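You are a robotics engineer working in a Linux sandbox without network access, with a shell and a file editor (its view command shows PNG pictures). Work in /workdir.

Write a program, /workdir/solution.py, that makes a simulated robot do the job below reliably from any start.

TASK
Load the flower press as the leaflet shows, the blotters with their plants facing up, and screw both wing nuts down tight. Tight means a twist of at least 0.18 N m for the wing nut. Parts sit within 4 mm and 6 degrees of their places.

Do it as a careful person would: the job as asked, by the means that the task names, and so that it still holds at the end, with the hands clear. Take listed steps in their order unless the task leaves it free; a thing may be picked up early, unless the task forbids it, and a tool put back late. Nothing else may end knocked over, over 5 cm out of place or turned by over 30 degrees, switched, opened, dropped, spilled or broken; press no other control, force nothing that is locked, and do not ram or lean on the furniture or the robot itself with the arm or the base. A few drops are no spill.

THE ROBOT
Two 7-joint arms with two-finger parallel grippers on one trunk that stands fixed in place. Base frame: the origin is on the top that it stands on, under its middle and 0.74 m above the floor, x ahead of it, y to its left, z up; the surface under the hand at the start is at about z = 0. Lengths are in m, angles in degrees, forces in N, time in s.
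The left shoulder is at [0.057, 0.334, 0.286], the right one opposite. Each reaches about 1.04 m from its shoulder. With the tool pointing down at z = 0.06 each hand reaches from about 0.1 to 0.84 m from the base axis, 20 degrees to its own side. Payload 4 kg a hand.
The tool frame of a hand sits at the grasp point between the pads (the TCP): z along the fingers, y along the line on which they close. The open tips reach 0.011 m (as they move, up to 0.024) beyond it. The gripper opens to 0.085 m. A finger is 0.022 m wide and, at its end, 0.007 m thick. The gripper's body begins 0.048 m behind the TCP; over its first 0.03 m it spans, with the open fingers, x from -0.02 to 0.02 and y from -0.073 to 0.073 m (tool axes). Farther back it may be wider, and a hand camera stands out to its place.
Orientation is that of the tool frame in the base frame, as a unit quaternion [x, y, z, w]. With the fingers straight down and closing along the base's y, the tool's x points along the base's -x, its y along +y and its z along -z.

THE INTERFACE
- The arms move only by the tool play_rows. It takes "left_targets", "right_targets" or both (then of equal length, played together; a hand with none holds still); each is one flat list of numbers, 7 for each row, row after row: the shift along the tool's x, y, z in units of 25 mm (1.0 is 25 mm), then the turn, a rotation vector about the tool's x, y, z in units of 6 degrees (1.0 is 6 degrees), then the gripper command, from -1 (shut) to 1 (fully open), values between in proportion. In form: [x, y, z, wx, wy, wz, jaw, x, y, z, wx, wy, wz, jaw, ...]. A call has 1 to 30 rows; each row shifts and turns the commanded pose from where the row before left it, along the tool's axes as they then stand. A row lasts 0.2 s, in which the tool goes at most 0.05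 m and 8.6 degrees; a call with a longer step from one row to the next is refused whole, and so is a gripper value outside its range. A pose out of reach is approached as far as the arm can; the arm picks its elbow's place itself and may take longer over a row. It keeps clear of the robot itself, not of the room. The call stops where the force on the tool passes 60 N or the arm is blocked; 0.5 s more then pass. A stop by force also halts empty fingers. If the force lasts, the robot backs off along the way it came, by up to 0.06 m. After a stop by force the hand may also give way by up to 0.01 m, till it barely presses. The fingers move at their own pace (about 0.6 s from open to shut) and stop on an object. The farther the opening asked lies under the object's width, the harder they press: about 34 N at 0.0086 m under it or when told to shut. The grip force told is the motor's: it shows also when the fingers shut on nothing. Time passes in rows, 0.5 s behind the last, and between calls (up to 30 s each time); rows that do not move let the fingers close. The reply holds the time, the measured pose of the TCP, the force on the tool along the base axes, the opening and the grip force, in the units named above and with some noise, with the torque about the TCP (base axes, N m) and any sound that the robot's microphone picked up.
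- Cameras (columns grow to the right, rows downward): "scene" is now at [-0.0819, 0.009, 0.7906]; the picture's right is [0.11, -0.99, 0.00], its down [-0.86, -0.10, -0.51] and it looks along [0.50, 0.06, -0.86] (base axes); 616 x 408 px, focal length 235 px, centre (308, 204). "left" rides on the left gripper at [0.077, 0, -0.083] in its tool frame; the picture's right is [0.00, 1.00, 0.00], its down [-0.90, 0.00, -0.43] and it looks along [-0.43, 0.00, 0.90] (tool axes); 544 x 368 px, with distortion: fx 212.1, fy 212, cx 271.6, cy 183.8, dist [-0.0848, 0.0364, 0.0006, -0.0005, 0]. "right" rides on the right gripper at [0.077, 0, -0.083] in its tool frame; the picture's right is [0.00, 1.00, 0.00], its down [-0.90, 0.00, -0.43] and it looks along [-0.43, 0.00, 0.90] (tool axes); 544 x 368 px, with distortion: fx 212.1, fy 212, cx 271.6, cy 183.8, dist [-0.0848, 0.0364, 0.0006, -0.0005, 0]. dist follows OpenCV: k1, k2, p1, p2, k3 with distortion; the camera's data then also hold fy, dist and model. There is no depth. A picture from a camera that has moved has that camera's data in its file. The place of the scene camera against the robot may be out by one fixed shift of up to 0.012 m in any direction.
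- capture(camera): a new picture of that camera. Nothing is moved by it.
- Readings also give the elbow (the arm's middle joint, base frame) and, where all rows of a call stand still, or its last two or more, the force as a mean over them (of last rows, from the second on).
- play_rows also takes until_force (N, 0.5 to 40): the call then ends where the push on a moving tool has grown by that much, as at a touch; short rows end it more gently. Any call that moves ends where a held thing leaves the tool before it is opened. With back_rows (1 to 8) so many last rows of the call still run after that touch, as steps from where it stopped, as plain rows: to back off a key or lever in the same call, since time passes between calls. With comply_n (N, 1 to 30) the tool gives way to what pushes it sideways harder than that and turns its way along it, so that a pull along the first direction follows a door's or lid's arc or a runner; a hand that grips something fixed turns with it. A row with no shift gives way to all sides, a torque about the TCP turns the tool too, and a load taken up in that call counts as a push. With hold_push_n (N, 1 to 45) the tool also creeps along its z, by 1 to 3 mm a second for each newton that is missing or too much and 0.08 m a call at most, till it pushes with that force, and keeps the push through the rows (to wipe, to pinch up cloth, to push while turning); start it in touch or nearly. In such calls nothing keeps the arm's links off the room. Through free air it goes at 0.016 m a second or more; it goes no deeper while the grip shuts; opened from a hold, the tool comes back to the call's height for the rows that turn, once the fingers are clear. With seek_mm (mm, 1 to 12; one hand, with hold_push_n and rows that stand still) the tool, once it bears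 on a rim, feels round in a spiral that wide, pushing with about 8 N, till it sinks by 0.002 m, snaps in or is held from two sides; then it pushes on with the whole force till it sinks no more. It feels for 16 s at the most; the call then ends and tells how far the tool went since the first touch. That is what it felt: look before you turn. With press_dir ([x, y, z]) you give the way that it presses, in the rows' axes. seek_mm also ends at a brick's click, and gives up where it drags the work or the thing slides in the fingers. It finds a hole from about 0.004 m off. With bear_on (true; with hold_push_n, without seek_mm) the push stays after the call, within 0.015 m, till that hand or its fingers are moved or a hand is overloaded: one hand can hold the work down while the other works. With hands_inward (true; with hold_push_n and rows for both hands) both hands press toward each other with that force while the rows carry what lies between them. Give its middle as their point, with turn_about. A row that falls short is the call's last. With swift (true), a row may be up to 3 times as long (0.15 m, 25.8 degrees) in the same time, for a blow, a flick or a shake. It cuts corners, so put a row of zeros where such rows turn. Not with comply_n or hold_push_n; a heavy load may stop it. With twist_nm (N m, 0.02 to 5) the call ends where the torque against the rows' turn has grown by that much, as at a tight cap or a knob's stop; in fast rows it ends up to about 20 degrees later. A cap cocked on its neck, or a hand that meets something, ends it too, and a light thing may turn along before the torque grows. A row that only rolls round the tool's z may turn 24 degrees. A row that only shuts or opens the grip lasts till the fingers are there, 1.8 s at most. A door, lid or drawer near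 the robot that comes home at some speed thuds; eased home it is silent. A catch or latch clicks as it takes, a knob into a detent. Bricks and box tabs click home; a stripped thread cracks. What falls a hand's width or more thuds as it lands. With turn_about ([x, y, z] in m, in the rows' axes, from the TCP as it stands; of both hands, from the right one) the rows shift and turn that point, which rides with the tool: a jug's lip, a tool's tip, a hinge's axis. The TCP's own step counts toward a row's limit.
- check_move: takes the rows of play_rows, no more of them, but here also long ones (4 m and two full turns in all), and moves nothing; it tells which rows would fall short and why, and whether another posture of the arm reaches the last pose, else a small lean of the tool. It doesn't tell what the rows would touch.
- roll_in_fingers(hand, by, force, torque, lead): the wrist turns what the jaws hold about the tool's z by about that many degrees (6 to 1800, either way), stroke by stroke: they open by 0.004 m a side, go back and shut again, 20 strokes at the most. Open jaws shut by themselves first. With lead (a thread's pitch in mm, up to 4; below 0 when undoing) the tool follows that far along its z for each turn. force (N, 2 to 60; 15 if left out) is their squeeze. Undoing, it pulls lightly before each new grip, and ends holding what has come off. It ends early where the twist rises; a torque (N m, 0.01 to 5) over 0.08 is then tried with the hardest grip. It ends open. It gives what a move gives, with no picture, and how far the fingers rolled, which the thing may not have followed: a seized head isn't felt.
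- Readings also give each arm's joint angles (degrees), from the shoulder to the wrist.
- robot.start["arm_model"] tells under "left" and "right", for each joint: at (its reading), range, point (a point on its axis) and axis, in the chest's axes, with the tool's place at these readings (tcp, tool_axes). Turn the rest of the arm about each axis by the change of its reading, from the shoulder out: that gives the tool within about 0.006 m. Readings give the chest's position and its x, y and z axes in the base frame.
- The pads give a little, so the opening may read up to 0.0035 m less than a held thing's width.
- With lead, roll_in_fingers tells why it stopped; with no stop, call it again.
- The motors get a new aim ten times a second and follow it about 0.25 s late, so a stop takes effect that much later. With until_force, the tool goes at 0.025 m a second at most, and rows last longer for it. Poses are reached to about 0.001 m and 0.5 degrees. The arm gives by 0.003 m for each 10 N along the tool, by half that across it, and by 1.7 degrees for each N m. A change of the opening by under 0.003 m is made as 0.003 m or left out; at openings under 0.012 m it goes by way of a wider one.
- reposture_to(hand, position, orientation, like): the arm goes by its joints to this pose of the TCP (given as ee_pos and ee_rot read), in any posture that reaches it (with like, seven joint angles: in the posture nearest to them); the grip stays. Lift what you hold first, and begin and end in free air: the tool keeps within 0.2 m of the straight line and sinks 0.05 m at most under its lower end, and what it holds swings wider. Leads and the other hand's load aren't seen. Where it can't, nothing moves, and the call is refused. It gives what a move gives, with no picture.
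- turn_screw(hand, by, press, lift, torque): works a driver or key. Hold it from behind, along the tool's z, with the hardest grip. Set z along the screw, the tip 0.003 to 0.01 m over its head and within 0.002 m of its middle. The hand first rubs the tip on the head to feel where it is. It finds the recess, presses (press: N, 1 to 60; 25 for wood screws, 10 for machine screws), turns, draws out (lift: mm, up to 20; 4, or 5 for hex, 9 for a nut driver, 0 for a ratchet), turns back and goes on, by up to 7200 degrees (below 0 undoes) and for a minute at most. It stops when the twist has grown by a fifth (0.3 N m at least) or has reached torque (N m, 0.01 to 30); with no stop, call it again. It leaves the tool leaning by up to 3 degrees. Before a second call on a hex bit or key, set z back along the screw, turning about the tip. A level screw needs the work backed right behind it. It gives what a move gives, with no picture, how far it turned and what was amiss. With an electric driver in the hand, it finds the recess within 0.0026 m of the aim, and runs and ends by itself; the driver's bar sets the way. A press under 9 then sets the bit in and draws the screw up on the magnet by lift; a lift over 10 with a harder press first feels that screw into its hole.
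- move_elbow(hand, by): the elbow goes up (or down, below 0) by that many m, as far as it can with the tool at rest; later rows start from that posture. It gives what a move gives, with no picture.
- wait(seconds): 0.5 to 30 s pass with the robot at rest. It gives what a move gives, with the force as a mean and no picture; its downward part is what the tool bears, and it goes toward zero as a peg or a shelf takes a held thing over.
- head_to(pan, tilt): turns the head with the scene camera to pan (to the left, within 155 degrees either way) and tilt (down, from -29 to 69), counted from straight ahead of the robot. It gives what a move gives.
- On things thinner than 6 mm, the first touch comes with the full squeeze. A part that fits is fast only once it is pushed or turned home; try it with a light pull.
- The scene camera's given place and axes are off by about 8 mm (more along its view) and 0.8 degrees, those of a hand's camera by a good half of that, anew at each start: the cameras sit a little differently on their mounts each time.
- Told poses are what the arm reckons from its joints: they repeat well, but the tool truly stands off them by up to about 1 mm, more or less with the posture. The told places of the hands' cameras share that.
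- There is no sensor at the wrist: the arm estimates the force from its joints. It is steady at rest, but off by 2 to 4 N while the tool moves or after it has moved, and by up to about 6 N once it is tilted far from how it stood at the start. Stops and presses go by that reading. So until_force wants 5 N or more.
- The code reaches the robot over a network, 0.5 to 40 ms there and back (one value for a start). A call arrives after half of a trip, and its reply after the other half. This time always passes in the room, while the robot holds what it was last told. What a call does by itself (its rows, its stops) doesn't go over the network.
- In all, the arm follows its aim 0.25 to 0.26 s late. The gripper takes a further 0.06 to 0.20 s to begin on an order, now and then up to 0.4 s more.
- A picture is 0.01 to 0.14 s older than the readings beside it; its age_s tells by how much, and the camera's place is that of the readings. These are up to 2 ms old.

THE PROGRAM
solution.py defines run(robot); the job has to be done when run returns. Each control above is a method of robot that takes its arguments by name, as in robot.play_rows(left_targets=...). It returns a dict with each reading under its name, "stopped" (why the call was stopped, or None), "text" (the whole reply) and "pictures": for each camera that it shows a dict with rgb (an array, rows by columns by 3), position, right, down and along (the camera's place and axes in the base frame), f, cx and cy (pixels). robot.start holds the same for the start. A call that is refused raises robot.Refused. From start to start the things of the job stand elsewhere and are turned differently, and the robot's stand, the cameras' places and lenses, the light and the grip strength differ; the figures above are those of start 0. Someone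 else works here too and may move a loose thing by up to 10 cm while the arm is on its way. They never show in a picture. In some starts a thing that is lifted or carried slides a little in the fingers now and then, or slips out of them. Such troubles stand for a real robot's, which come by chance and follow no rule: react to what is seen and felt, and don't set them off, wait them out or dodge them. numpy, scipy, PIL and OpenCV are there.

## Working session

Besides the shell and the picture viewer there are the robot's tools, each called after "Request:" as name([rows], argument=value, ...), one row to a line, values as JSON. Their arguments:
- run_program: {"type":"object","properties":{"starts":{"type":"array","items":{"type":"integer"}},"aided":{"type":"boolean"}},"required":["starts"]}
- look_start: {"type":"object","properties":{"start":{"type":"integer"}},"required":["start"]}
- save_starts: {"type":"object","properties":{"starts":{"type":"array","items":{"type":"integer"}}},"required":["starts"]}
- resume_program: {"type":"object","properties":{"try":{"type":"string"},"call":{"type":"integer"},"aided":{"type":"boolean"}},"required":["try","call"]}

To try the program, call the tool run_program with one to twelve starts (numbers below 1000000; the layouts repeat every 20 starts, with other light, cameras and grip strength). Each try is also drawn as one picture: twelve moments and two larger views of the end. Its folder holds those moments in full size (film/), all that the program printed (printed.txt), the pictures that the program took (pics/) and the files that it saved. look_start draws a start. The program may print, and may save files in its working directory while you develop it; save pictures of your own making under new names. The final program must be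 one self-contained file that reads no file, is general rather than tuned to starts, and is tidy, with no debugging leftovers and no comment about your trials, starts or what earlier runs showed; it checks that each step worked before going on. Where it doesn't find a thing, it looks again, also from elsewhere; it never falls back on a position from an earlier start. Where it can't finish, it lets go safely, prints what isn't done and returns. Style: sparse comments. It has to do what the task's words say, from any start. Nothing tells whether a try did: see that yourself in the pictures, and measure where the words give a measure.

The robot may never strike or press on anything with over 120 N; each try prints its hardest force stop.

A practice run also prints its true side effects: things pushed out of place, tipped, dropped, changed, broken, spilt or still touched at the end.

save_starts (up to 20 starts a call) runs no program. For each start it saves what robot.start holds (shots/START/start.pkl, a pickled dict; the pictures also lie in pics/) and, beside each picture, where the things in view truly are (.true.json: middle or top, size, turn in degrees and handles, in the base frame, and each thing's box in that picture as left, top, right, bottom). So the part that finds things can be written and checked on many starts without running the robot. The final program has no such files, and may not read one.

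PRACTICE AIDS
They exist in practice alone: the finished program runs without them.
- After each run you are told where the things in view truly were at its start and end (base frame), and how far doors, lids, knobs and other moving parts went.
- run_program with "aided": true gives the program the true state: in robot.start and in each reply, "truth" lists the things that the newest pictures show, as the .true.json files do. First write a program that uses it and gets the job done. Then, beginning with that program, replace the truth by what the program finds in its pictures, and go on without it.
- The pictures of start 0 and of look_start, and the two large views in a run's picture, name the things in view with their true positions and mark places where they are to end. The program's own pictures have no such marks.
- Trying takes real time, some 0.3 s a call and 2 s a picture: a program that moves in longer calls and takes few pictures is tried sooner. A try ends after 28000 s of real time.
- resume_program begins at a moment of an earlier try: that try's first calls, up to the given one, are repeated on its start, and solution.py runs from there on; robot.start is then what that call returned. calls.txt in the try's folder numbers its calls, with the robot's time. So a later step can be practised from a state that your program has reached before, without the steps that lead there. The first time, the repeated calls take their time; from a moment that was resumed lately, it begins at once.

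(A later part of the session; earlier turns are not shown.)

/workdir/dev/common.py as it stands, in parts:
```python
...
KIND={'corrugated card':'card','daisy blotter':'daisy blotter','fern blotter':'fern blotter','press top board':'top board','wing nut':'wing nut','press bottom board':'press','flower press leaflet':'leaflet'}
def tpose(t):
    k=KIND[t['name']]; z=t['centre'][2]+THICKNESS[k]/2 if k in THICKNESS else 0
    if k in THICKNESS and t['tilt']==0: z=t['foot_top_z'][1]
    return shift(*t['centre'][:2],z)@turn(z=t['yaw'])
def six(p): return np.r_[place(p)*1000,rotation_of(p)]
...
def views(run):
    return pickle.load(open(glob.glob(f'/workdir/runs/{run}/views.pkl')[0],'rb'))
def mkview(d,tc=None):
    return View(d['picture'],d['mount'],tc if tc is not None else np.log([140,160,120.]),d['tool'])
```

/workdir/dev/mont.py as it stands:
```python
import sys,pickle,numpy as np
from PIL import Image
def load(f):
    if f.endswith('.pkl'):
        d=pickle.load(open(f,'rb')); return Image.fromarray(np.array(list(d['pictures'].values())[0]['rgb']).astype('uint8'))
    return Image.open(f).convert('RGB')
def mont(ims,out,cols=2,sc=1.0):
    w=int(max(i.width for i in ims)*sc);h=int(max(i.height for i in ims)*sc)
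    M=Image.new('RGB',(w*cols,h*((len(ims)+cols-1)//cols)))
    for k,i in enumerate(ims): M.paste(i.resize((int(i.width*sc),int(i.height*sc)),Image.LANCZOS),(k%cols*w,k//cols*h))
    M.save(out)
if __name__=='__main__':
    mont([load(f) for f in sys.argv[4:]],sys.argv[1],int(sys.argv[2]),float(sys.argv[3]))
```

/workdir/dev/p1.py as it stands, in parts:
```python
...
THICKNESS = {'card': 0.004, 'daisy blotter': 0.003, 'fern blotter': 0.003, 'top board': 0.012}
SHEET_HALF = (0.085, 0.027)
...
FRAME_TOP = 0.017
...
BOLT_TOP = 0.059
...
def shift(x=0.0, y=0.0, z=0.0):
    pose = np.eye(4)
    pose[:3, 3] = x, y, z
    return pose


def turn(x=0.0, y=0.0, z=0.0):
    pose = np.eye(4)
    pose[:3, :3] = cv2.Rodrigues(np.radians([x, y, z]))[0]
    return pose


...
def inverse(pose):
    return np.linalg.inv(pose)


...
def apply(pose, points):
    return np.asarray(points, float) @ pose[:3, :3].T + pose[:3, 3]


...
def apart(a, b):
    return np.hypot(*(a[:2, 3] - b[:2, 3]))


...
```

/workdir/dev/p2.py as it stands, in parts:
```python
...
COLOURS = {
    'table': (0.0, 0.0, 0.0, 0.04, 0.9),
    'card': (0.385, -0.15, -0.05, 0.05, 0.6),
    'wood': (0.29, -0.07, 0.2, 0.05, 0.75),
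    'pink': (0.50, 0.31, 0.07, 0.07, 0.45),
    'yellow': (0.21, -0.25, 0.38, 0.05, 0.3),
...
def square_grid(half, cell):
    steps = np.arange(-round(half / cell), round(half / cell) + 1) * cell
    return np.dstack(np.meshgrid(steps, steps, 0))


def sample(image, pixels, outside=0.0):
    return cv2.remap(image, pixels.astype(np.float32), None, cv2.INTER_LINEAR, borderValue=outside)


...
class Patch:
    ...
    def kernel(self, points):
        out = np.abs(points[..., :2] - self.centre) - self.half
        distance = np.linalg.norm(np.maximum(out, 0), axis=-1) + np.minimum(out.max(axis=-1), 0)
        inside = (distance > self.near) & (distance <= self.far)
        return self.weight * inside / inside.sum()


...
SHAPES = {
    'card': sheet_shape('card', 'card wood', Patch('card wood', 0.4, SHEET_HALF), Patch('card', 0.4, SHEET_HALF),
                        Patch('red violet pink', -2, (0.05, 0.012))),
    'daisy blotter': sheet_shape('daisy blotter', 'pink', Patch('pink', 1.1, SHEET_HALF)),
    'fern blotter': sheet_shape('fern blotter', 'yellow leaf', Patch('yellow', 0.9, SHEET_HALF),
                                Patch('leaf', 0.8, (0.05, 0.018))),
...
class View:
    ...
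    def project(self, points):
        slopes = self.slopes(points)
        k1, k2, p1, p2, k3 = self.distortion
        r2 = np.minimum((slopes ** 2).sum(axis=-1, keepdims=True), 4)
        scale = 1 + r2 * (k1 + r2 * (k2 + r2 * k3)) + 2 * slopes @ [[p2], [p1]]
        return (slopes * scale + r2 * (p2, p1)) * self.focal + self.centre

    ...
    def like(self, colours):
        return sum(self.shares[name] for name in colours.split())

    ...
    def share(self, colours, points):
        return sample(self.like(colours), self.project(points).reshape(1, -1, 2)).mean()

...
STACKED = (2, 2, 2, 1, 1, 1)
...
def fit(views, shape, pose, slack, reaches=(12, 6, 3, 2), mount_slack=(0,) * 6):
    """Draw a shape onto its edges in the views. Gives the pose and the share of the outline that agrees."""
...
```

```bash
cd /workdir/dev; cat L S; ./L 024_start19 'STEP|SETBACK|locate|grasp|on_top|BACK|reseat|call .*(stop|thud|left the)|shows|nut_height' 230 | head -120
```

```text
#!/bin/bash
# L run pattern [width]
grep -hE "$2" /workdir/runs/$1/log.txt | sed -E 's/ j \[[^]]*\]//; s/corrugated |press top //; s/ +/ /g' | cut -c1-${3:-190}
#!/bin/bash
# S run t0 t1 [width]
awk -v a=$2 -v b=$3 '$1>=a && $1<=b' /workdir/runs/$1/log.txt | sed -E 's/corrugated |press top //; s/ +/ /g; s/the force on the tool changed by as much.*/FORCE/; s/the torque grew by.*/TWIST/' | ( [ -z "$J" ] && sed -E 's/ j \[[^]]*\]//' || cat ) | cut -c1-${4:-200}
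 0.0 STEP call 0
 92.9 STEP card call 60
 92.9 choose right for (350.0 -257.2 18.0 yaw 66.0 tilt 0.0) grasp (350.0 -257.2 29.8 yaw 66.0 lean 0.0) roll 52 give roll 39 cost 0.0
 99.8 locate card (356.9 -272.7 18.5 yaw 69.5 tilt 0.5) q 0.96 TRUE card [0.356, -0.274, 0.016] yaw -111.0 tilt 0 z [0.014, 0.018]
 99.8 choose right for (356.9 -272.7 18.5 yaw 69.5 tilt 0.5) grasp (356.8 -272.6 30.3 yaw 69.5 lean 0.5) roll 58 give roll 39 cost 0.0
 113.0 grasp card True q 0.90 [ 0.18 0.21 0. 0. 0. -0.02]
 115.6 reseat [ 0.38 0.06 -3.82 0.02 -0.21 0.01] TRUE card [0.356, -0.274, 0.104] yaw -111.0 tilt 0 z [0.102, 0.106]
 120.7 shows True q 0.73 [ 0.52 0.05 0.34 0.1 0.01 -0.02]
 131.0 shows True q 0.70 [ 0.53 0.08 0.49 0.08 -0.1 -0.05]
 139.4 shows True q 0.69 [ 0.06 -0.16 -0.4 0.11 1.11 -0. ]
 139.4 on_top card True q 0.69
 139.4 STEP daisy blotter call 105
 151.9 choose left for (265.6 -227.5 17.0 yaw 66.0 tilt 0.0) grasp (265.6 -227.5 29.8 yaw -114.0 lean 0.0) roll -44 give roll -40 cost 0.0
 170.2 locate daisy blotter (271.6 -241.7 17.5 yaw 68.9 tilt 0.8) q 1.00 TRUE daisy blotter [0.272, -0.241, 0.016] yaw -111.0 tilt 0 z [0.014, 0.017]
 170.2 choose left for (271.6 -241.7 17.5 yaw 68.9 tilt 0.8) grasp (271.5 -241.7 30.2 yaw -111.1 lean 0.8) roll -41 give roll -40 cost 0.0
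 183.2 grasp daisy blotter True q 1.00 [-0.18 0.48 0. -0. 0. -0.02]
 185.8 reseat [ 0.01 -0.19 -0.42 0.2 -0.11 -0.34] TRUE daisy blotter [0.272, -0.242, 0.108] yaw -111.0 tilt 0 z [0.106, 0.109]
 188.3 call 136 play_rows stopped in row 10 (left hand): the held thing left the tool; the commanded pose is now the measured one | left joints allow a turn about the tool's z of: [190.0, -270.0] stopped in row 10 (left hand): the
 188.3 SETBACK in lay the move was stopped
 188.3 BACK OFF
 195.5 shows False q 0.31 [-0.12 1.58 -2.85 -0.23 0.73 -1.19]
 203.7 shows True q 0.45 [-0.13 -0.12 -1.79 -0.08 1.24 -0.34]
 203.7 on_top daisy blotter True q 0.45
 203.7 STEP card call 147
 219.7 choose right for (186.2 253.9 18.0 yaw 90.0 tilt 0.0) grasp (186.2 253.9 29.8 yaw 90.0 lean 0.0) roll 12 give roll 39 cost 0.0
 237.1 locate card (197.2 247.4 18.6 yaw 93.2 tilt 0.7) q 0.98 TRUE card [0.198, 0.246, 0.016] yaw -87.0 tilt 0 z [0.014, 0.018]
 237.1 choose right for (197.2 247.4 18.6 yaw 93.2 tilt 0.7) grasp (197.0 247.4 30.4 yaw 93.2 lean 0.7) roll 16 give roll 39 cost 0.0
 247.3 grasp card True q 0.92 [ 0.31 0.17 -0. -0. 0. -0.12]
 249.9 reseat [-0.08 0.14 -0.04 0.12 0.03 0.35] TRUE card [0.198, 0.246, 0.107] yaw -87.0 tilt 0 z [0.105, 0.109]
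 254.8 shows True q 0.93 [-0.29 -0.04 0. -0.01 -0.18 -0.01]
 262.4 shows False q 0.49 [ 0.49 -0.51 3.09 -0.2 9.08 -0.65]
 266.1 reseat [ 0.32 0.02 1.22 0.01 10.98 0.01] TRUE card [0.33, 0.009, 0.108] yaw -90.0 tilt 11 z [0.09, 0.127]
 279.4 shows False q 0.56 [-0.89 -0.01 5.41 -0.01 5.15 -0.12]
 283.2 SETBACK in reseat the card sits badly in the fingers
 283.2 SETBACK in lay the card sits badly in the fingers
 283.2 BACK OFF
 302.9 on_top card False q 0.33
 302.9 choose right for (196.3 246.8 45.0 yaw 93.1 tilt 0.0) grasp (195.6 258.8 56.8 yaw 93.1 lean 0.0) roll 16 give roll 38 cost 0.2
 307.8 locate card (196.8 246.0 18.5 yaw 93.3 tilt 0.1) q 0.98 TRUE card [0.197, 0.245, 0.016] yaw -87.0 tilt 0 z [0.014, 0.018]
 307.8 choose right for (196.8 246.0 18.5 yaw 93.3 tilt 0.1) grasp (196.1 258.0 30.2 yaw 93.3 lean 0.1) roll 16 give roll 38 cost 0.2
 321.1 grasp card True q 0.83 [ 0.22 0.49 0. -0. -0. -0.04]
 323.6 reseat [ 0.61 0.12 0.23 -0. 0.21 0. ] TRUE card [0.197, 0.245, 0.107] yaw -87.0 tilt 0 z [0.105, 0.109]
 328.5 shows True q 0.96 [ 0.03 -0.06 -0.08 0.04 -0.22 0.02]
 336.1 shows False q 0.51 [ 0.37 -0.58 4.32 -0.1 7.13 -0.55]
 339.9 reseat [ 0.67 -0.1 2.32 -0.01 9.46 0.21] TRUE card [0.33, 0.009, 0.109] yaw -90.0 tilt 10 z [0.093, 0.126]
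 346.7 shows False q 0.63 [ 0.94 -0.05 2.45 0.03 11.25 -0.32]
 350.5 SETBACK in reseat the card sits badly in the fingers
 350.5 SETBACK in lay the card sits badly in the fingers
 350.5 BACK OFF
 370.2 on_top card False q 0.45
 370.2 choose right for (196.4 249.1 45.0 yaw 93.1 tilt 0.0) grasp (197.0 237.2 56.8 yaw 93.1 lean 0.0) roll 17 give roll 40 cost 0.2
 374.9 locate card (196.7 246.6 18.7 yaw 93.5 tilt 0.5) q 0.99 TRUE card [0.197, 0.245, 0.016] yaw -87.0 tilt 0 z [0.014, 0.018]
 374.9 choose right for (196.7 246.6 18.7 yaw 93.5 tilt 0.5) grasp (197.5 234.6 30.4 yaw 93.5 lean 0.5) roll 17 give roll 40 cost 0.2
 388.2 grasp card True q 0.90 [ 0. 0.13 0. 0. -0. -0.1 ]
 390.8 reseat [ 0.31 0.06 -0.19 -0.16 0.2 -0.04] TRUE card [0.197, 0.245, 0.107] yaw -87.0 tilt 0 z [0.105, 0.11]
 396.9 shows True q 0.97 [-0.21 -0.03 0.08 -0.23 -0.19 -0.13]
 401.8 shows False q 0.25 [ 1.19 0.84 0.38 -0. 4.09 -0.53]
 405.6 reseat [ 0.03 -0.01 -1.17 -0.08 12. 0.2 ] TRUE card [0.33, 0.009, 0.106] yaw -90.0 tilt 12 z [0.086, 0.127]
 418.9 SETBACK in reseat the card sits badly in the fingers
 418.9 SETBACK in lay the card sits badly in the fingers
 418.9 BACK OFF
 438.6 shows True q 0.58 [-0.01 0.11 -6.79 -0.13 0.81 -0.08]
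 438.6 on_top card True q 0.58
 438.6 STEP fern blotter call 346
 438.6 choose right for (280.5 258.9 17.0 yaw 90.0 tilt 0.0) grasp (280.5 258.9 29.8 yaw 90.0 lean 0.0) roll 21 give roll 39 cost 0.0
 443.9 locate fern blotter (286.7 253.3 17.9 yaw 92.8 tilt 0.3) q 1.00 TRUE fern blotter [0.287, 0.252, 0.016] yaw -88.0 tilt 0 z [0.014, 0.017]
 443.9 choose right for (286.7 253.3 17.9 yaw 92.8 tilt 0.3) grasp (286.7 253.2 30.7 yaw 92.8 lean 0.3) roll 24 give roll 39 cost 0.0
 456.4 call 365 play_rows stopped in row 5 (right hand): the held thing left the tool; the commanded pose is now the measured one | right joints allow a turn about the tool's z of: [230.0, -180.0] stopped in row 5 (right hand): th
 456.4 SETBACK in grasp the fern blotter slipped out of the fingers
 456.4 SETBACK in take the fern blotter slipped out of the fingers
 456.4 BACK OFF
 477.9 choose right for (280.5 258.9 17.0 yaw 90.0 tilt 0.0) grasp (280.5 258.9 29.8 yaw 90.0 lean 0.0) roll 21 give roll 39 cost 0.0
 494.9 locate fern blotter (287.1 253.0 18.2 yaw 93.3 tilt 0.4) q 1.00 TRUE fern blotter [0.288, 0.251, 0.016] yaw -87.0 tilt 0 z [0.014, 0.017]
 494.9 choose right for (287.1 253.0 18.2 yaw 93.3 tilt 0.4) grasp (287.0 252.9 31.0 yaw 93.3 lean 0.4) roll 24 give roll 39 cost 0.0
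 505.4 grasp fern blotter True q 1.00 [-0.12 -0.2 0. 0. 0. 0.02]
 507.9 reseat [ 0.04 0.05 -0.88 0.11 0.33 0.2 ] TRUE fern blotter [0.287, 0.252, 0.106] yaw -87.0 tilt 0 z [0.105, 0.108]
 512.4 shows True q 0.67 [-0.43 -0.01 -2.74 0.05 0.92 0.24]
 522.7 shows False q 0.77 [-0.32 0.01 -2.39 0.06 1.48 0.29]
 526.5 reseat [-2.45 -0.05 -2.95 0.02 0.33 0.26] TRUE fern blotter [0.331, 0.007, 0.105] yaw -90.0 tilt 0 z [0.104, 0.107]
 539.8 shows True q 0.92 [ 0.01 0.06 -0.02 0.05 0.05 -0. ]
 547.7 shows True q 0.92 [ 0.26 -0.24 -5.32 0.11 -0.24 -0.12]
 547.7 on_top fern blotter True q 0.92
 547.7 STEP card call 437
 561.2 choose left for (181.2 -197.7 18.0 yaw 66.0 tilt 0.0) grasp (186.1 -186.7 29.8 yaw -114.0 lean 0.0) roll -38 give roll -41 cost 0.2
 579.5 locate card (187.5 -209.8 18.2 yaw 68.9 tilt 0.8) q 0.98 TRUE card [0.188, -0.209, 0.016] yaw -111.0 tilt 0 z [0.014, 0.018]
 579.5 choose left for (187.5 -209.8 18.2 yaw 68.9 tilt 0.8) grasp (187.4 -209.8 30.0 yaw -111.1 lean 0.8) roll -34 give roll -40 cost 0.0
 589.7 grasp card True q 0.99 [ 0.21 0.07 0. -0. -0. -0.06]
 592.3 reseat [ 0.2 -0.01 0.47 0.09 -0.1 -0.36] TRUE card [0.189, -0.209, 0.108] yaw -111.0 tilt 0 z [0.106, 0.11]
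 596.9 shows True q 0.81 [-0.29 -0.01 -0.15 -0.25 -0.47 -0.02]
 601.9 shows True q 0.75 [ 0.15 -0.18 0.07 0.08 0.5 0.25]
 609.6 shows True q 0.55 [-1.69 -0.29 -3.06 0.17 -2.14 0.22]
 609.6 on_top card True q 0.55
 609.6 STEP top board call 482
 609.6 choose left for (409.5 244.0 26.0 yaw 102.0 tilt 0.0) grasp (409.5 244.0 35.3 yaw -78.0 lean 0.0) roll -64 give roll -40 cost 0.0
 615.4 locate top board (410.4 232.9 26.6 yaw 100.3 tilt 0.2) q 1.00 TRUE board [0.411, 0.233, 0.02] yaw -80.0 tilt 0 z [0.014, 0.026]
 615.4 choose left for (410.4 232.9 26.6 yaw 100.3 tilt 0.2) grasp (408.3 244.7 35.8 yaw -79.7 lean 0.2) roll -66 give roll -41 cost 0.2
 633.8 grasp top board True q 0.99 [-0.12 0.28 0. -0. -0. -0.02]
 635.0 call 508 play_rows stopped in row 4 (left hand): the held thing left the tool; the commanded pose is now the measured one | left joints allow a turn about the tool's z of: [180.0, -310.0] stopped in row 4 (left hand): the h
 636.0 SETBACK in reseat the top board slipped out of the fingers
 636.0 SETBACK in lay the top board slipped out of the fingers
 636.0 BACK OFF
 645.1 on_top top board False q 0.99
 645.1 choose left for (410.4 233.5 45.0 yaw 100.4 tilt 0.0) grasp (410.4 233.5 54.3 yaw -79.6 lean 0.0) roll -64 give roll -40 cost 0.0
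 649.8 locate top board (448.1 239.0 19.7 yaw 92.6 tilt 14.6) q 0.95 TRUE board [0.447, 0.239, 0.013] yaw -87.0 tilt 15 z [0.0, 0.026]
 649.8 choose left for (448.1 239.0 19.7 yaw 92.6 tilt 14.6) grasp (450.1 254.6 30.1 yaw -86.1 lean 17.7) roll -84 give roll -47 cost 1.3
 654.2 locate top board (448.3 239.2 19.7 yaw 92.8 tilt 14.2) q 1.00 TRUE board [0.447, 0.239, 0.013] yaw -87.0 tilt 15 z [0.0, 0.026]
 654.2 choose left for (448.3 239.2 19.7 yaw 92.8 tilt 14.2) grasp (450.0 251.3 28.7 yaw -87.2 lean 14.2) roll -78 give roll -41 cost 0.6
 667.2 grasp top board True q 0.86 [ 0.02 0.63 0. 0. -0. -0.06]
 669.8 reseat [-0.21 -0.05 -6.6 -0.18 -4.03 -0.19] TRUE board [0.446, 0.24, 0.097] yaw -88.0 tilt 15 z [0.079, 0.115]
 674.2 shows True q 0.75 [-0.92 -0.09 0.08 -0.02 -0.39 0.01]
 684.5 shows True q 0.95 [-0.09 -0.1 -0.2 0.1 -0.4 -0.04]
 692.3 shows True q 0.86 [-0.01 -0.65 -6.3 -0.08 0.22 0.33]
 692.3 on_top top board True q 0.86
 692.3 STEP -1 call 568
 692.3 choose left for (436.5 119.8 0.0 yaw -134.3 tilt 0.0) grasp (436.5 119.8 27.3 yaw 45.7 lean 0.0) roll 75 give roll -5 cost 0.0
 700.2 locate wing nut (447.9 108.6 0.0 yaw 27.0 tilt 0.0) q 0.91 TRUE wing nut [0.446, 0.109, 0.009] yaw -152.0 tilt 0 z [0.0, 0.018]
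 700.2 choose left for (447.9 108.6 0.0 yaw 27.0 tilt 0.0) grasp (445.9 107.6 28.8 yaw 27.0 lean 10.0) roll 63 give roll -6 cost 0.7
 705.4 locate wing nut (446.8 108.1 0.0 yaw 27.8 tilt 0.0) q 0.95 TRUE wing nut [0.446, 0.109, 0.009] yaw -152.0 tilt 0 z [0.0, 0.018]
 705.4 choose left for (446.8 108.1 0.0 yaw 27.8 tilt 0.0) grasp (444.8 107.1 28.8 yaw 27.8 lean 10.0) roll 64 give roll -6 cost 0.7
 718.2 grasp wing nut True q 1.00 [ 0.58 -0.03 0. 0. 0. -0.51]
```

View /workdir/runs/024_start19/film.png

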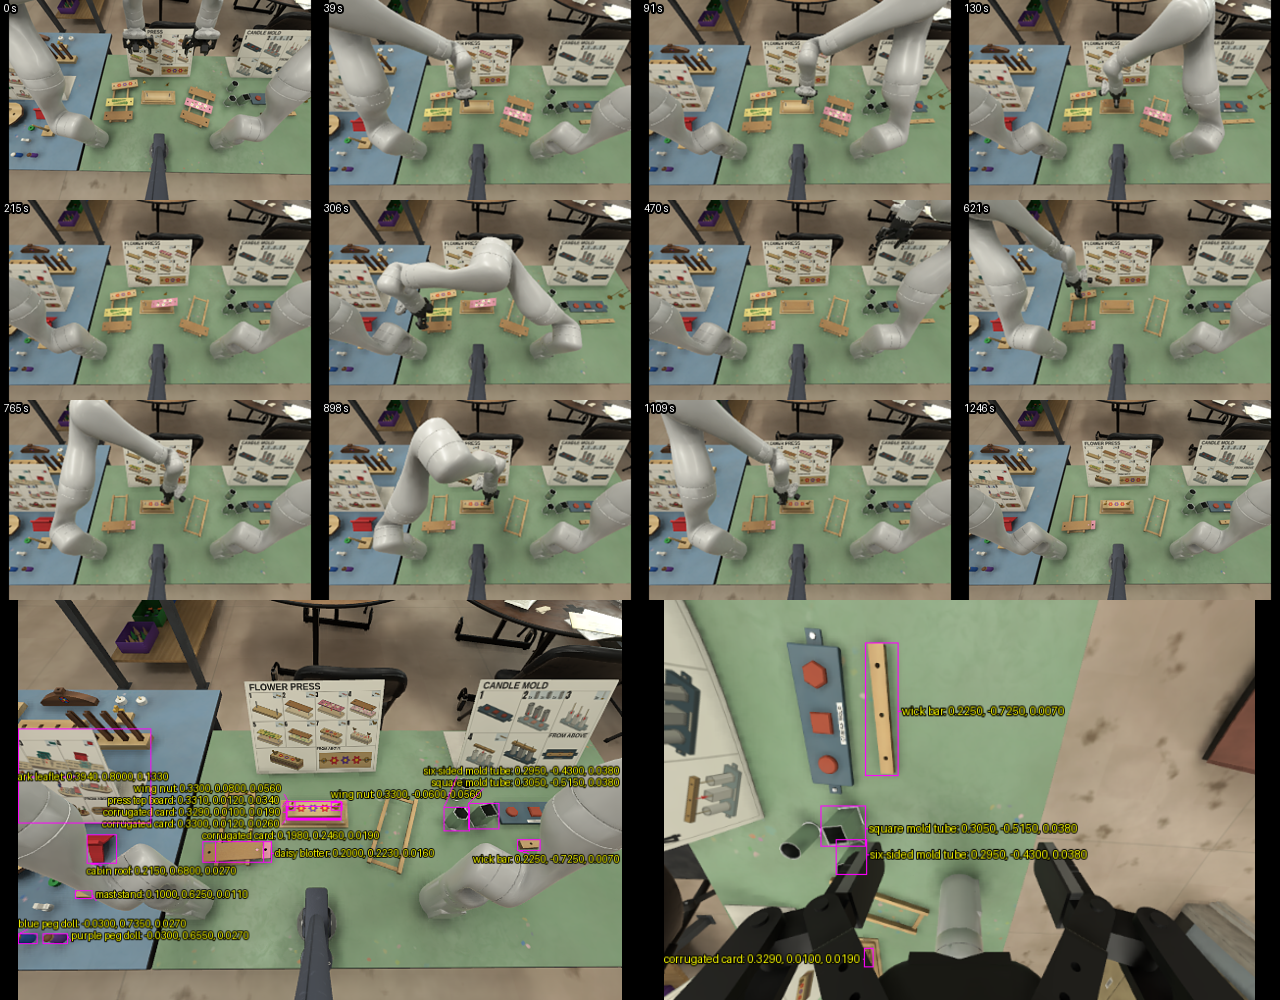

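```bash
cd /workdir/dev; ./S 024_start19 188 204; ./S 024_start19 430 439;  ./L 024_start4 'SETBACK|on_top'; cat multi.py common.py; ls ../runs | tr '\n' ' '
```

```text
 188.3 call 136 play_rows stopped in row 10 (left hand): the held thing left the tool; the commanded pose is now the measured one | left joints allow a turn about the tool's z of: [190.0, -270.0] stop
 188.3 SETBACK in lay the move was stopped
 188.3 BACK OFF
 191.0 grip 0.0650 0.0653 0.0
 195.5 look 18 left (330.5 9.3 130.2 yaw -90.2 lean 0.1) gap 0.0851 call 143 
 195.5 shows False q 0.31 [-0.12 1.58 -2.85 -0.23 0.73 -1.19]
 203.7 look 19 left (331.0 9.8 129.8 yaw 89.7 lean 0.0) gap 0.0851 call 147 
 203.7 shows True q 0.45 [-0.13 -0.12 -1.79 -0.08 1.24 -0.34]
 203.7 on_top daisy blotter True q 0.45
 203.7 STEP card call 147
 433.1 grip 0.0736 0.0736 0.1
 438.6 look 45 right (329.5 11.0 129.3 yaw 90.4 lean 0.1) gap 0.0851 call 346 
 438.6 shows True q 0.58 [-0.01 0.11 -6.79 -0.13 0.81 -0.08]
 438.6 on_top card True q 0.58
 438.6 STEP fern blotter call 346
 438.6 choose right for (280.5 258.9 17.0 yaw 90.0 tilt 0.0) grasp (280.5 258.9 29.8 yaw 90.0 lean 0.0) roll 21 give roll 39 cost 0.0
 135.9 on_top card True q 0.60
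 187.7 on_top daisy blotter True q 0.74
 260.3 on_top card True q 0.74
 304.5 on_top fern blotter False q 0.78
 304.5 SETBACK in lay the fern blotter does not lie in its place
 307.2 on_top fern blotter True q 0.80
 376.0 on_top card True q 0.62
 440.8 on_top top board True q 0.87
from common import *
cols=int(sys.argv[1]); sc=float(sys.argv[2]); b=eval(sys.argv[3]); ims=[]; C={}
for a in sys.argv[4:]:
    if '_' in a: run=a; V=views(run); continue
    im=Image.fromarray(np.array(V[int(a)]['picture']['rgb']).astype('uint8')).crop(b); ImageDraw.Draw(im).text((2,2),run[-2:]+':'+a,fill=(255,0,0)); ims.append(im)
mont(ims,'/tmp/m.png',cols,sc)
import sys,pickle,json,glob,numpy as np,cv2
sys.path.insert(0,'/workdir/dev')
from mont import mont
from PIL import Image, ImageDraw
def proj(p,pts):
    R=np.array([p['right'],p['down'],p['along']]); c=(np.array(pts,float).reshape(-1,3)-p['position'])@R.T
    K=np.array([[p['f'],0,p['cx']],[0,p.get('fy',p['f']),p['cy']],[0,0,1]])
    return cv2.projectPoints(c,np.zeros(3),np.zeros(3),K,np.array(p.get('dist',[0]*5),float))[0].reshape(-1,2),c[:,2]
def data(s): return pickle.load(open(f'/workdir/runs/011_start{s}/data.pkl','rb'))
STARTS=(0,2,9,10,13,18)
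exec(open('/workdir/dev/p1.py').read()+'\n'+open('/workdir/dev/p2.py').read())
np.set_printoptions(precision=2,suppress=True,linewidth=170)
KIND={'corrugated card':'card','daisy blotter':'daisy blotter','fern blotter':'fern blotter','press top board':'top board','wing nut':'wing nut','press bottom board':'press','flower press leaflet':'leaflet'}
def tpose(t):
    k=KIND[t['name']]; z=t['centre'][2]+THICKNESS[k]/2 if k in THICKNESS else 0
    if k in THICKNESS and t['tilt']==0: z=t['foot_top_z'][1]
    return shift(*t['centre'][:2],z)@turn(z=t['yaw'])
def six(p): return np.r_[place(p)*1000,rotation_of(p)]
def draw(view,items,sc=3,crop=None,label=''):
    im=cv2.resize(view.rgb.clip(0,255).astype('uint8'),None,fx=sc,fy=sc,interpolation=cv2.INTER_CUBIC); allp=[]
    for pose,parts in items:
        if not len(parts): continue
        pts,n=view.outline(pose,parts); px=(view.project(apply(pose,pts))+.5)*sc-.5; allp+=list(px)
        for p in px: cv2.circle(im,(int(round(p[0])),int(round(p[1]))),1,(0,0,255),-1)
    im=Image.fromarray(im)
    if crop and allp:
        c=(np.min(allp,0)+np.max(allp,0))/2; im=im.crop((c[0]-crop[0]/2,c[1]-crop[1]/2,c[0]+crop[0]/2,c[1]+crop[1]/2))
    ImageDraw.Draw(im).text((5,5),label,fill=(255,0,0))
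    return im
def views(run):
    return pickle.load(open(glob.glob(f'/workdir/runs/{run}/views.pkl')[0],'rb'))
def mkview(d,tc=None):
    return View(d['picture'],d['mount'],tc if tc is not None else np.log([140,160,120.]),d['tool'])
002_start5 003_start5 004_start5 005_start5 006_start5 007_start5 008_start5 009_start5 010_start11 011_start0 011_start10 011_start13 011_start18 011_start2 011_start9 012_start0 013_start0 014_start0 015_start0 016_start0 016_start1 016_start2 016_start3 017_start10 017_start13 017_start18 017_start4 017_start5 017_start6 017_start8 017_start9 018_start11 018_start12 018_start4 018_start7 019_start0 019_start4 020_start0 020_start4 021_start14 021_start15 021_start16 021_start17 022_start19 022_start7 023_start19 023_start7 023_start8 024_start14 024_start15 024_start16 024_start17 024_start19 024_start4 
```

```bash
cd /workdir/dev; ./S 024_start4 296 308; python3 multi.py 3 1.6 "(130,60,410,330)" 024_start19 18 19 45 024_start4 $(./S 024_start4 300 308 | awk '$2=="look"{print $3}') $(./S 024_start4 135 136.5 | awk '$2=="look"{print $3}')
```

```text
 297.4 lower True (331.0 -62.1 49.1 yaw -90.2 lean 1.3) miss [-0.44 -0.63 0.39 -0.18 0.05 -0.09] F [-1.2, -2.1, 2.1]
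 299.1 grip 0.0650 0.0657 0.0
 304.5 look 33 left (330.7 10.0 129.5 yaw -90.2 lean 0.4) gap 0.0851 call 250 
 304.5 on_top fern blotter False q 0.78
 304.5 SETBACK in lay the fern blotter does not lie in its place
 304.5 BACK OFF
 307.2 look 34 left (330.7 10.0 129.5 yaw -90.2 lean 0.4) gap 0.0851 call 254 
 307.2 shows True q 0.80 [-0.74 -1.27 1.37 -0.01 -0.32 -0.14]
 307.2 on_top fern blotter True q 0.80
 307.2 STEP card call 254
```

View /tmp/m.png

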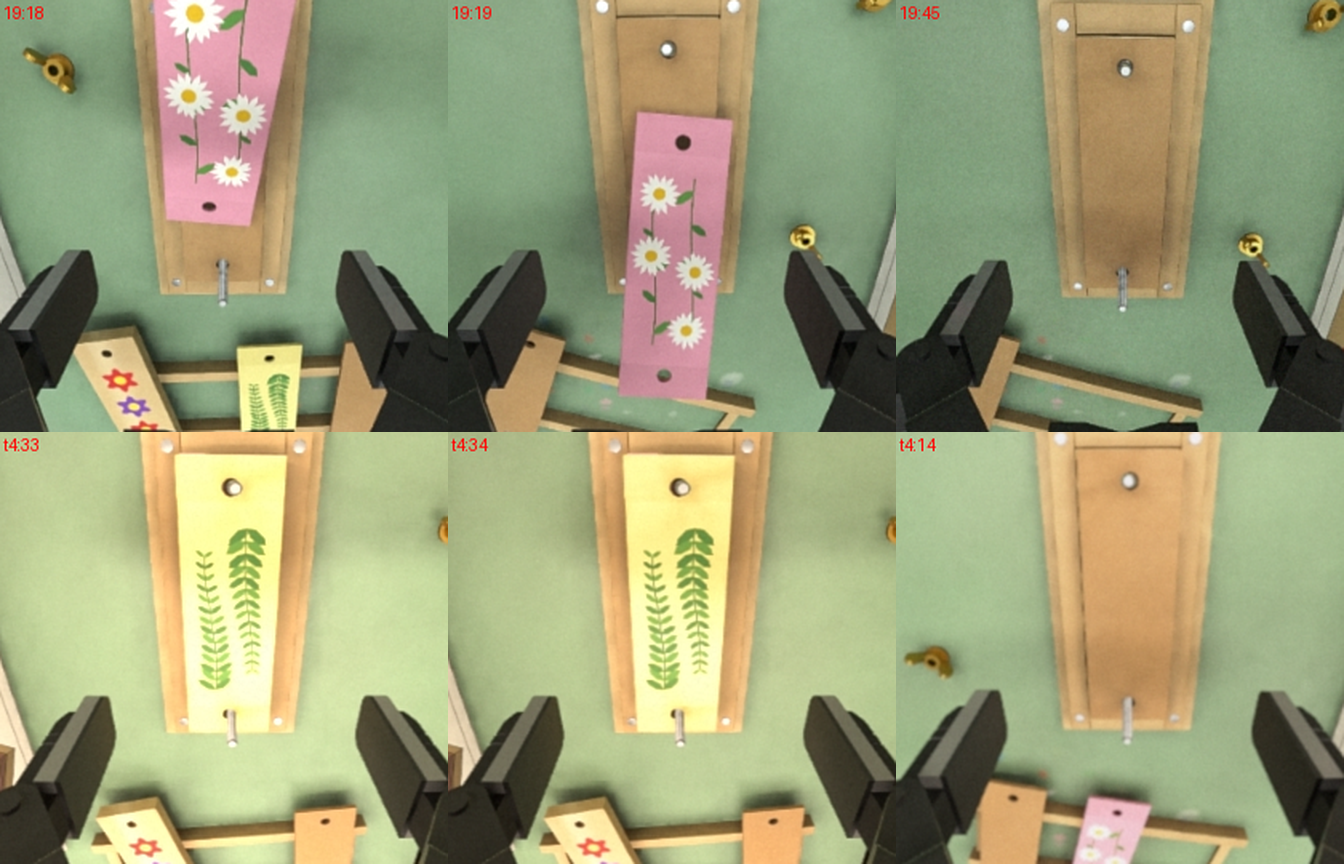

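```bash
cd /workdir/dev; cat > t_top_collect.py <<'E'
from common import *
import re,os
out=[]
for run in sorted(os.listdir('/workdir/runs')):
    if run<'017' or not os.path.exists(f'/workdir/runs/{run}/views.pkl'): continue
    V=views(run); press={}; looks=[]; step=-1; level=FRAME_TOP; kind=None
    for l in open(f'/workdir/runs/{run}/log.txt'):
        w=l.split()
        if len(w)<3: continue
        if w[1]=='calibrated' and '(' in l and w[4]!='None':
            m=re.search(r'\((\S+) (\S+) (\S+) yaw (\S+)',l); press[w[2]]=shift(*[float(m[i])/1000 for i in (1,2,3)])@turn(z=float(m[4]))
        if w[1]=='STEP' and w[2]!='call' and w[2] not in('-1','1'):
            if kind: level+=THICKNESS[kind]
            kind=' '.join(w[2:-2])
        if w[1]=='look': looks.append((int(w[2]),w[3]))
        if w[1]=='on_top':
            for n,side in looks[-2:]:
                d=V[n]
                if apart(d['tool'],press[side])<.006 and abs(d['tool'][2,3]-.13)<.003 and not any(o['run']==run and o['n']==n for o in out):
                    due=press[side]@shift(z=level+THICKNESS[kind])
                    ok=any(KIND.get(t['name'])==kind and apart(tpose(t),due)<.005 and t['tilt']<3 and abs(tpose(t)[2,3]-due[2,3])<.002 for t in d['truth'])
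                    out.append(dict(run=run,n=n,d=d,due=due,kind=kind,ok=ok,level=level,press=press[side]))
            looks=[]
pickle.dump(out,open('/tmp/top.pkl','wb')); print(len(out),sum(o['ok'] for o in out))
E
python3 t_top_collect.py
cat > t_top.py <<'E'
from common import *
D=pickle.load(open('/tmp/top.pkl','rb'))
R=[]
for o in D:
    v=mkview(o['d']); kind,due=o['kind'],o['due']
    stencil = square_grid(SHEET_HALF[0], 0.002); pixels = v.project(apply(due, stencil))
    score = sum((sample(v.like(p.colours), pixels) * p.kernel(stencil)).sum() for p in SHAPES[kind].pattern if p.near < 0)
    pose,q=fit([v],SHAPES[kind],due,STACKED,(3,2))
    ends=[v.share(SHAPES[kind].colours,apply(due@shift(x),square_grid(0.012,0.002)*(1,1.9,0))) for x in(-.07,.07)]
    tips=[v.share('grey cream',apply(o['press']@shift(x,0,BOLT_TOP),square_grid(0.002,0.0005))) for x in(-.07,.07)]
    R.append((kind,o['ok'],o['run'],o['n'],np.array([score,q,min(ends),min(tips),six(inverse(due)@pose)[2]])))
for k in THICKNESS:
    A=np.array([r[4] for r in R if r[0]==k and r[1]]); print(k,len(A),'score q ends tips dz'); print(' min',A.min(0),'2nd',np.sort(A,0)[1],'med',np.median(A,0),'max',A.max(0))
    for r in R:
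        if r[0]==k and not r[1]: print('   BAD',r[2],r[3],r[4])
E
python3 t_top.py
```

```text
Traceback (most recent call last):
  File "/workdir/dev/t_top_collect.py", line 19, in <module>
    if apart(d['tool'],press[side])<.006 and abs(d['tool'][2,3]-.13)<.003 and not any(o['run']==run and o['n']==n for o in out):
                       ~~~~~^^^^^^
KeyError: 'right'
Traceback (most recent call last):
  File "/workdir/dev/t_top.py", line 2, in <module>
    D=pickle.load(open('/tmp/top.pkl','rb'))
                  ~~~~^^^^^^^^^^^^^^^^^^^^^
FileNotFoundError: [Errno 2] No such file or directory: '/tmp/top.pkl'
```

```bash
cd /workdir/dev; grep -h calibrated ../runs/017_start4/log.txt ../runs/024_start4/log.txt ../runs/019_start*/log.txt| cut -c1-120; sed -i 's/if apart(d\[.tool.\],press\[side\])/if side in press and kind and apart(d["tool"],press[side])/' t_top_collect.py;  python3 t_top_collect.py && python3 t_top.py
```

```text
  53.8 calibrated left 0.92 (330.5 10.1 0.0 yaw 90.0 tilt 0.0) [-2.13 -0.08  1.51 -0.    0.08 -0.15] leaflet (594.3 48.9
  93.9 calibrated right 0.95 (330.2 9.9 0.0 yaw 90.1 tilt 0.0) [-2.36 -0.06  4.46 -0.33 -0.23 -0.2 ] leaflet (593.9 47.4
  53.9 calibrated left 0.91 (330.4 10.1 0.0 yaw 89.9 tilt 0.0) [-2.3   0.35  1.55  0.11  0.09 -0.07] leaflet (594.3 48.7
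  93.9 calibrated right 0.93 (330.3 9.8 0.0 yaw 90.1 tilt 0.0) [-2.19 -0.21  4.47 -0.39 -0.29 -0.18] leaflet (593.9 47.3
169 120
card 62 score q ends tips dz
 min [ 0.68  0.55  0.87  0.57 -1.31] 2nd [ 0.69  0.56  0.88  0.58 -1.18] med [ 0.73  0.68  0.91  0.79 -0.21] max [0.74 0.84 0.93 0.96 1.98]
   BAD 021_start14 8 [ 0.4   0.67  0.85  0.88 -4.87]
   BAD 021_start15 8 [ 0.38  0.64  0.85  0.7  -4.5 ]
   BAD 021_start15 27 [-1.33  0.87  0.01  0.81 -3.37]
   BAD 021_start15 33 [ 0.73  0.37  0.91  0.   -0.06]
   BAD 021_start15 43 [0.72 0.37 0.9  0.   0.31]
   BAD 021_start15 54 [-1.34  0.83  0.    0.69 -3.07]
   BAD 021_start15 67 [-1.38  0.87  0.01  0.65 -3.13]
   BAD 021_start16 8 [ 0.4   0.63  0.84  0.72 -4.66]
   BAD 021_start16 28 [-1.35  0.85  0.    0.81 -3.12]
   BAD 021_start16 100 [ 0.09  0.85  0.2   0.78 -3.34]
   BAD 021_start17 12 [ 0.4   0.6   0.86  0.84 -5.11]
   BAD 024_start19 28 [-1.23  0.37  0.02  0.05 -5.07]
   BAD 024_start19 37 [-1.27  0.28  0.02  0.58 -1.05]
   BAD 024_start19 45 [ 0.72  0.59  0.89  0.87 -6.83]
   BAD 024_start19 62 [ 0.72  0.55  0.88  0.78 -3.09]
daisy blotter 21 score q ends tips dz
 min [0.76 0.69 0.83 0.57 0.12] 2nd [0.8  0.74 0.86 0.59 0.23] med [0.88 0.86 0.91 0.71 0.46] max [0.9  0.94 0.93 0.89 0.9 ]
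   BAD 021_start14 22 [ 0.    0.79  0.    0.8  -3.08]
   BAD 021_start14 29 [0.11 0.61 0.07 0.01 0.24]
   BAD 021_start14 148 [ 0.11  0.51  0.07  0.01 -0.02]
   BAD 021_start14 257 [ 0.11  0.54  0.07  0.01 -0.59]
   BAD 021_start14 362 [ 0.11  0.54  0.07  0.01 -0.14]
   BAD 021_start15 18 [ 0.    0.73  0.    0.83 -3.1 ]
   BAD 021_start16 18 [ 0.    0.78  0.    0.85 -3.01]
   BAD 021_start17 21 [0.42 0.49 0.46 0.   1.77]
   BAD 021_start17 48 [0.43 0.46 0.47 0.   1.93]
   BAD 021_start17 75 [0.43 0.46 0.46 0.   1.84]
   BAD 021_start17 102 [0.43 0.48 0.46 0.   1.75]
   BAD 021_start17 128 [0.43 0.42 0.46 0.   2.09]
   BAD 024_start19 18 [ 0.57  0.31  0.    0.   -2.86]
   BAD 024_start19 19 [ 0.55  0.45  0.    0.   -1.73]
fern blotter 19 score q ends tips dz
 min [0.51 0.78 0.3  0.54 0.38] 2nd [0.6  0.81 0.35 0.61 0.58] med [0.88 0.87 0.7  0.79 0.78] max [0.94 0.96 0.77 0.85 1.86]
   BAD 017_start4 25 [ 0.04  0.79  0.03  0.62 -1.86]
   BAD 017_start4 29 [ 0.03  0.69  0.02  0.73 -1.45]
   BAD 017_start4 33 [ 0.03  0.72  0.02  0.72 -0.34]
   BAD 017_start4 36 [ 0.03  0.72  0.02  0.72 -0.91]
   BAD 017_start4 39 [ 0.03  0.69  0.02  0.68 -0.69]
   BAD 018_start4 76 [ 0.03  0.66  0.03  0.48 -1.26]
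   BAD 018_start4 91 [ 0.03  0.72  0.02  0.72 -1.04]
   BAD 018_start4 107 [ 0.03  0.71  0.02  0.6  -0.55]
   BAD 018_start4 123 [ 0.03  0.67  0.02  0.66 -2.86]
   BAD 018_start4 138 [ 0.03  0.72  0.02  0.57 -2.28]
   BAD 021_start16 49 [ 0.17  0.46  0.01  0.   -2.19]
   BAD 024_start19 56 [ 0.88  0.92  0.65  0.84 -5.33]
top board 18 score q ends tips dz
 min [ 0.82  0.81  0.51  0.7  -0.27] 2nd [ 0.83  0.82  0.68  0.76 -0.19] med [0.93 0.87 0.86 0.86 0.07] max [0.95 0.96 0.88 0.96 0.51]
   BAD 017_start13 37 [ -0.17   0.6    0.56   0.82 -11.39]
   BAD 017_start13 38 [ -0.17   0.6    0.56   0.81 -11.42]
   BAD 017_start5 47 [-0.14  0.51  0.59  0.87  2.64]
   BAD 017_start9 35 [ -0.18   0.61   0.59   0.86 -11.59]
   BAD 017_start9 38 [-0.2   0.45  0.54  0.87 -1.13]
   BAD 021_start16 110 [ -0.18   0.7    0.59   0.83 -11.22]
   BAD 024_start19 66 [-0.18  0.53  0.53  0.76 -3.32]
   BAD 024_start19 73 [ 0.82  0.86  0.69  0.84 -6.3 ]
```

```bash
cd /workdir/dev; cat > t_top2.py <<'E'
from common import *
D=pickle.load(open('/tmp/top.pkl','rb'))
for ext in (0,.15,.3):
  COLOURS['yellow']=(0.21,-0.25,0.38+ext,0.05,0.3+ext)
  COLOURS['pink']=(0.50,0.31,0.07+ext,0.07,0.45+ext)
  R=[]
  for o in D:
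    if not o['ok']: continue
    v=mkview(o['d']); kind,due=o['kind'],o['due']
    stencil = square_grid(SHEET_HALF[0], 0.002); pixels = v.project(apply(due, stencil))
    score = sum((sample(v.like(p.colours), pixels) * p.kernel(stencil)).sum() for p in SHAPES[kind].pattern if p.near < 0)
    ends=[v.share(SHAPES[kind].colours,apply(due@shift(x,y),square_grid(0.006,0.002))) for x in(-.072,.072) for y in (-.016,.016)]
    R.append((kind,np.array([score,min(ends)])))
    if kind=='fern blotter' and o['run']=='024_start4' and o['n']==33:
        px=v.project(apply(due,stencil*(1,.3,0))); print({k:round(float(sample(s,px).mean()),2) for k,s in v.shares.items()}, np.exp(v.table_colour)-8, np.median(sample(v.rgb,px),axis=(0,1)))
  for k in THICKNESS:
    A=np.array([r[1] for r in R if r[0]==k]); print(ext,k,' min',A.min(0),'2nd',np.sort(A,0)[1],'med',np.median(A,0))
E
python3 t_top2.py
```

```text
{'table': 0.05, 'card': 0.04, 'wood': 0.28, 'pink': 0.01, 'yellow': 0.34, 'leaf': 0.11, 'red': 0.0, 'violet': 0.0, 'blue': 0.0, 'cream': 0.13, 'grey': 0.04, 'brass': 0.0} [188.94 204.79 149.63] [254.06 253.97 171.29]
0 card  min [0.68 0.92] 2nd [0.69 0.92] med [0.73 0.95]
0 daisy blotter  min [0.76 0.77] 2nd [0.8  0.84] med [0.88 0.97]
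0 fern blotter  min [0.51 0.27] 2nd [0.6  0.34] med [0.88 0.7 ]
0 top board  min [0.82 0.39] 2nd [0.83 0.61] med [0.93 0.9 ]
{'table': 0.05, 'card': 0.04, 'wood': 0.28, 'pink': 0.01, 'yellow': 0.35, 'leaf': 0.11, 'red': 0.0, 'violet': 0.0, 'blue': 0.0, 'cream': 0.12, 'grey': 0.04, 'brass': 0.0} [188.94 204.79 149.63] [254.06 253.97 171.29]
0.15 card  min [0.68 0.92] 2nd [0.69 0.92] med [0.73 0.95]
0.15 daisy blotter  min [0.69 0.69] 2nd [0.76 0.78] med [0.89 0.97]
0.15 fern blotter  min [0.51 0.27] 2nd [0.6  0.34] med [0.9 0.7]
0.15 top board  min [0.82 0.39] 2nd [0.83 0.6 ] med [0.93 0.9 ]
{'table': 0.05, 'card': 0.04, 'wood': 0.28, 'pink': 0.01, 'yellow': 0.35, 'leaf': 0.11, 'red': 0.0, 'violet': 0.0, 'blue': 0.0, 'cream': 0.12, 'grey': 0.04, 'brass': 0.0} [188.94 204.79 149.63] [254.06 253.97 171.29]
0.3 card  min [0.68 0.92] 2nd [0.69 0.92] med [0.73 0.95]
0.3 daisy blotter  min [0.69 0.69] 2nd [0.76 0.78] med [0.89 0.97]
0.3 fern blotter  min [0.51 0.27] 2nd [0.6  0.34] med [0.9 0.7]
0.3 top board  min [0.82 0.39] 2nd [0.83 0.6 ] med [0.93 0.9 ]
```

```bash
cd /workdir/dev; ls *.py ../shots | tr '\n' ' '; cat t_ask.py | head -40; ls ../shots/3 ../shots/3/pics
```

```text
base0.py base1.py chaos.py col.py collect.py common.py dbg.py e1.py e2.py e3.py e4.py e5.py e6.py e7.py e8.py ed.py gaps.py kin0.py meas.py mont.py multi.py nuttest.py p1.py p2.py p2_old.py p3.py p3_old.py p4.py p4_old.py reach.py show.py showdata.py stats.py t_ask.py t_bolt.py t_cal.py t_crowd.py t_dims.py t_fit.py t_hole.py t_hue.py t_nut.py t_scan.py t_seat.py t_top.py t_top2.py t_top_collect.py tab.py zoom.py  ../shots: 0 1 10 11 12 13 14 15 16 17 18 19 2 3 4 5 6 7 8 9 from common import *
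import time,re
ims=[]
def go(run,n,kind,near):
    global V,cur
    if run!=cur: V=views(run); cur=run
    v=mkview(V[n]); t=time.time(); p,q=locate(v,kind,near)
    print(run,n,kind,None if p is None else (six(p)[:3],round(bearing(p[:,0])),round(tilt_of(p))),'q %.2f t %.1f'%(q,time.time()-t))
    ims.append(draw(v,[(p,SHAPES[kind].parts)] if p is not None else [],1,None,f'{run[-2:]}:{n}').crop((140,0,400,300)))
cur=None
P=lambda x,y,z,a:shift(x/1e3,y/1e3,z/1e3)@turn(z=a)
go('021_start15',33,'card',P(280,410,45,90)); go('021_start15',43,'card',P(280,410,45,90)); go('021_start15',27,'card',P(280,410,45,90))
go('021_start16',124,'wing nut',P(491,56,0,77)); go('021_start16',126,'wing nut',P(491,56,0,77)); go('021_start16',123,'wing nut',P(506,119,0,0))
go('021_start16',8,'card',P(523,269,45,45))
go('021_start17',21,'daisy blotter',P(330,0,45,90))
L=open('/workdir/runs/021_start14/log.txt').read()
for t in('288.3','297.1','305.9','362.1'):
    go('021_start14',int(re.search(t+r' +look (\d+)',L)[1]),'daisy blotter',P(555,238,17,45))
mont(ims,'/tmp/m.png',6,1)
../shots/3:
pics
start.pkl

../shots/3/pics:
000_left.json
000_left.png
000_left.true.json
000_right.json
000_right.png
000_right.true.json
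000_scene.json
000_scene.png
000_scene.true.json
```

Request:
save_starts(starts=[100,101,102,103,104,105,106,107,108,109,110,111,112,113,114,115,116,117,118,119])

```text
shots/100: start.pkl, pics/000_scene.true.json, pics/000_right.true.json, pics/000_left.true.json
shots/101: start.pkl, pics/000_scene.true.json, pics/000_right.true.json, pics/000_left.true.json
shots/102: start.pkl, pics/000_scene.true.json, pics/000_right.true.json, pics/000_left.true.json
shots/103: start.pkl, pics/000_scene.true.json, pics/000_right.true.json, pics/000_left.true.json
shots/104: start.pkl, pics/000_scene.true.json, pics/000_right.true.json, pics/000_left.true.json
shots/105: start.pkl, pics/000_scene.true.json, pics/000_right.true.json, pics/000_left.true.json
shots/106: start.pkl, pics/000_scene.true.json, pics/000_right.true.json, pics/000_left.true.json
shots/107: start.pkl, pics/000_scene.true.json, pics/000_right.true.json, pics/000_left.true.json
shots/108: start.pkl, pics/000_scene.true.json, pics/000_right.true.json, pics/000_left.true.json
shots/109: start.pkl, pics/000_scene.true.json, pics/000_right.true.json, pics/000_left.true.json
shots/110: start.pkl, pics/000_scene.true.json, pics/000_right.true.json, pics/000_left.true.json
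shots/111: start.pkl, pics/000_scene.true.json, pics/000_right.true.json, pics/000_left.true.json
shots/112: start.pkl, pics/000_scene.true.json, pics/000_right.true.json, pics/000_left.true.json
shots/113: start.pkl, pics/000_scene.true.json, pics/000_right.true.json, pics/000_left.true.json
shots/114: start.pkl, pics/000_scene.true.json, pics/000_right.true.json, pics/000_left.true.json
shots/115: start.pkl, pics/000_scene.true.json, pics/000_right.true.json, pics/000_left.true.json
shots/116: start.pkl, pics/000_scene.true.json, pics/000_right.true.json, pics/000_left.true.json
shots/117: start.pkl, pics/000_scene.true.json, pics/000_right.true.json, pics/000_left.true.json
shots/118: start.pkl, pics/000_scene.true.json, pics/000_right.true.json, pics/000_left.true.json
shots/119: start.pkl, pics/000_scene.true.json, pics/000_right.true.json, pics/000_left.true.json
```

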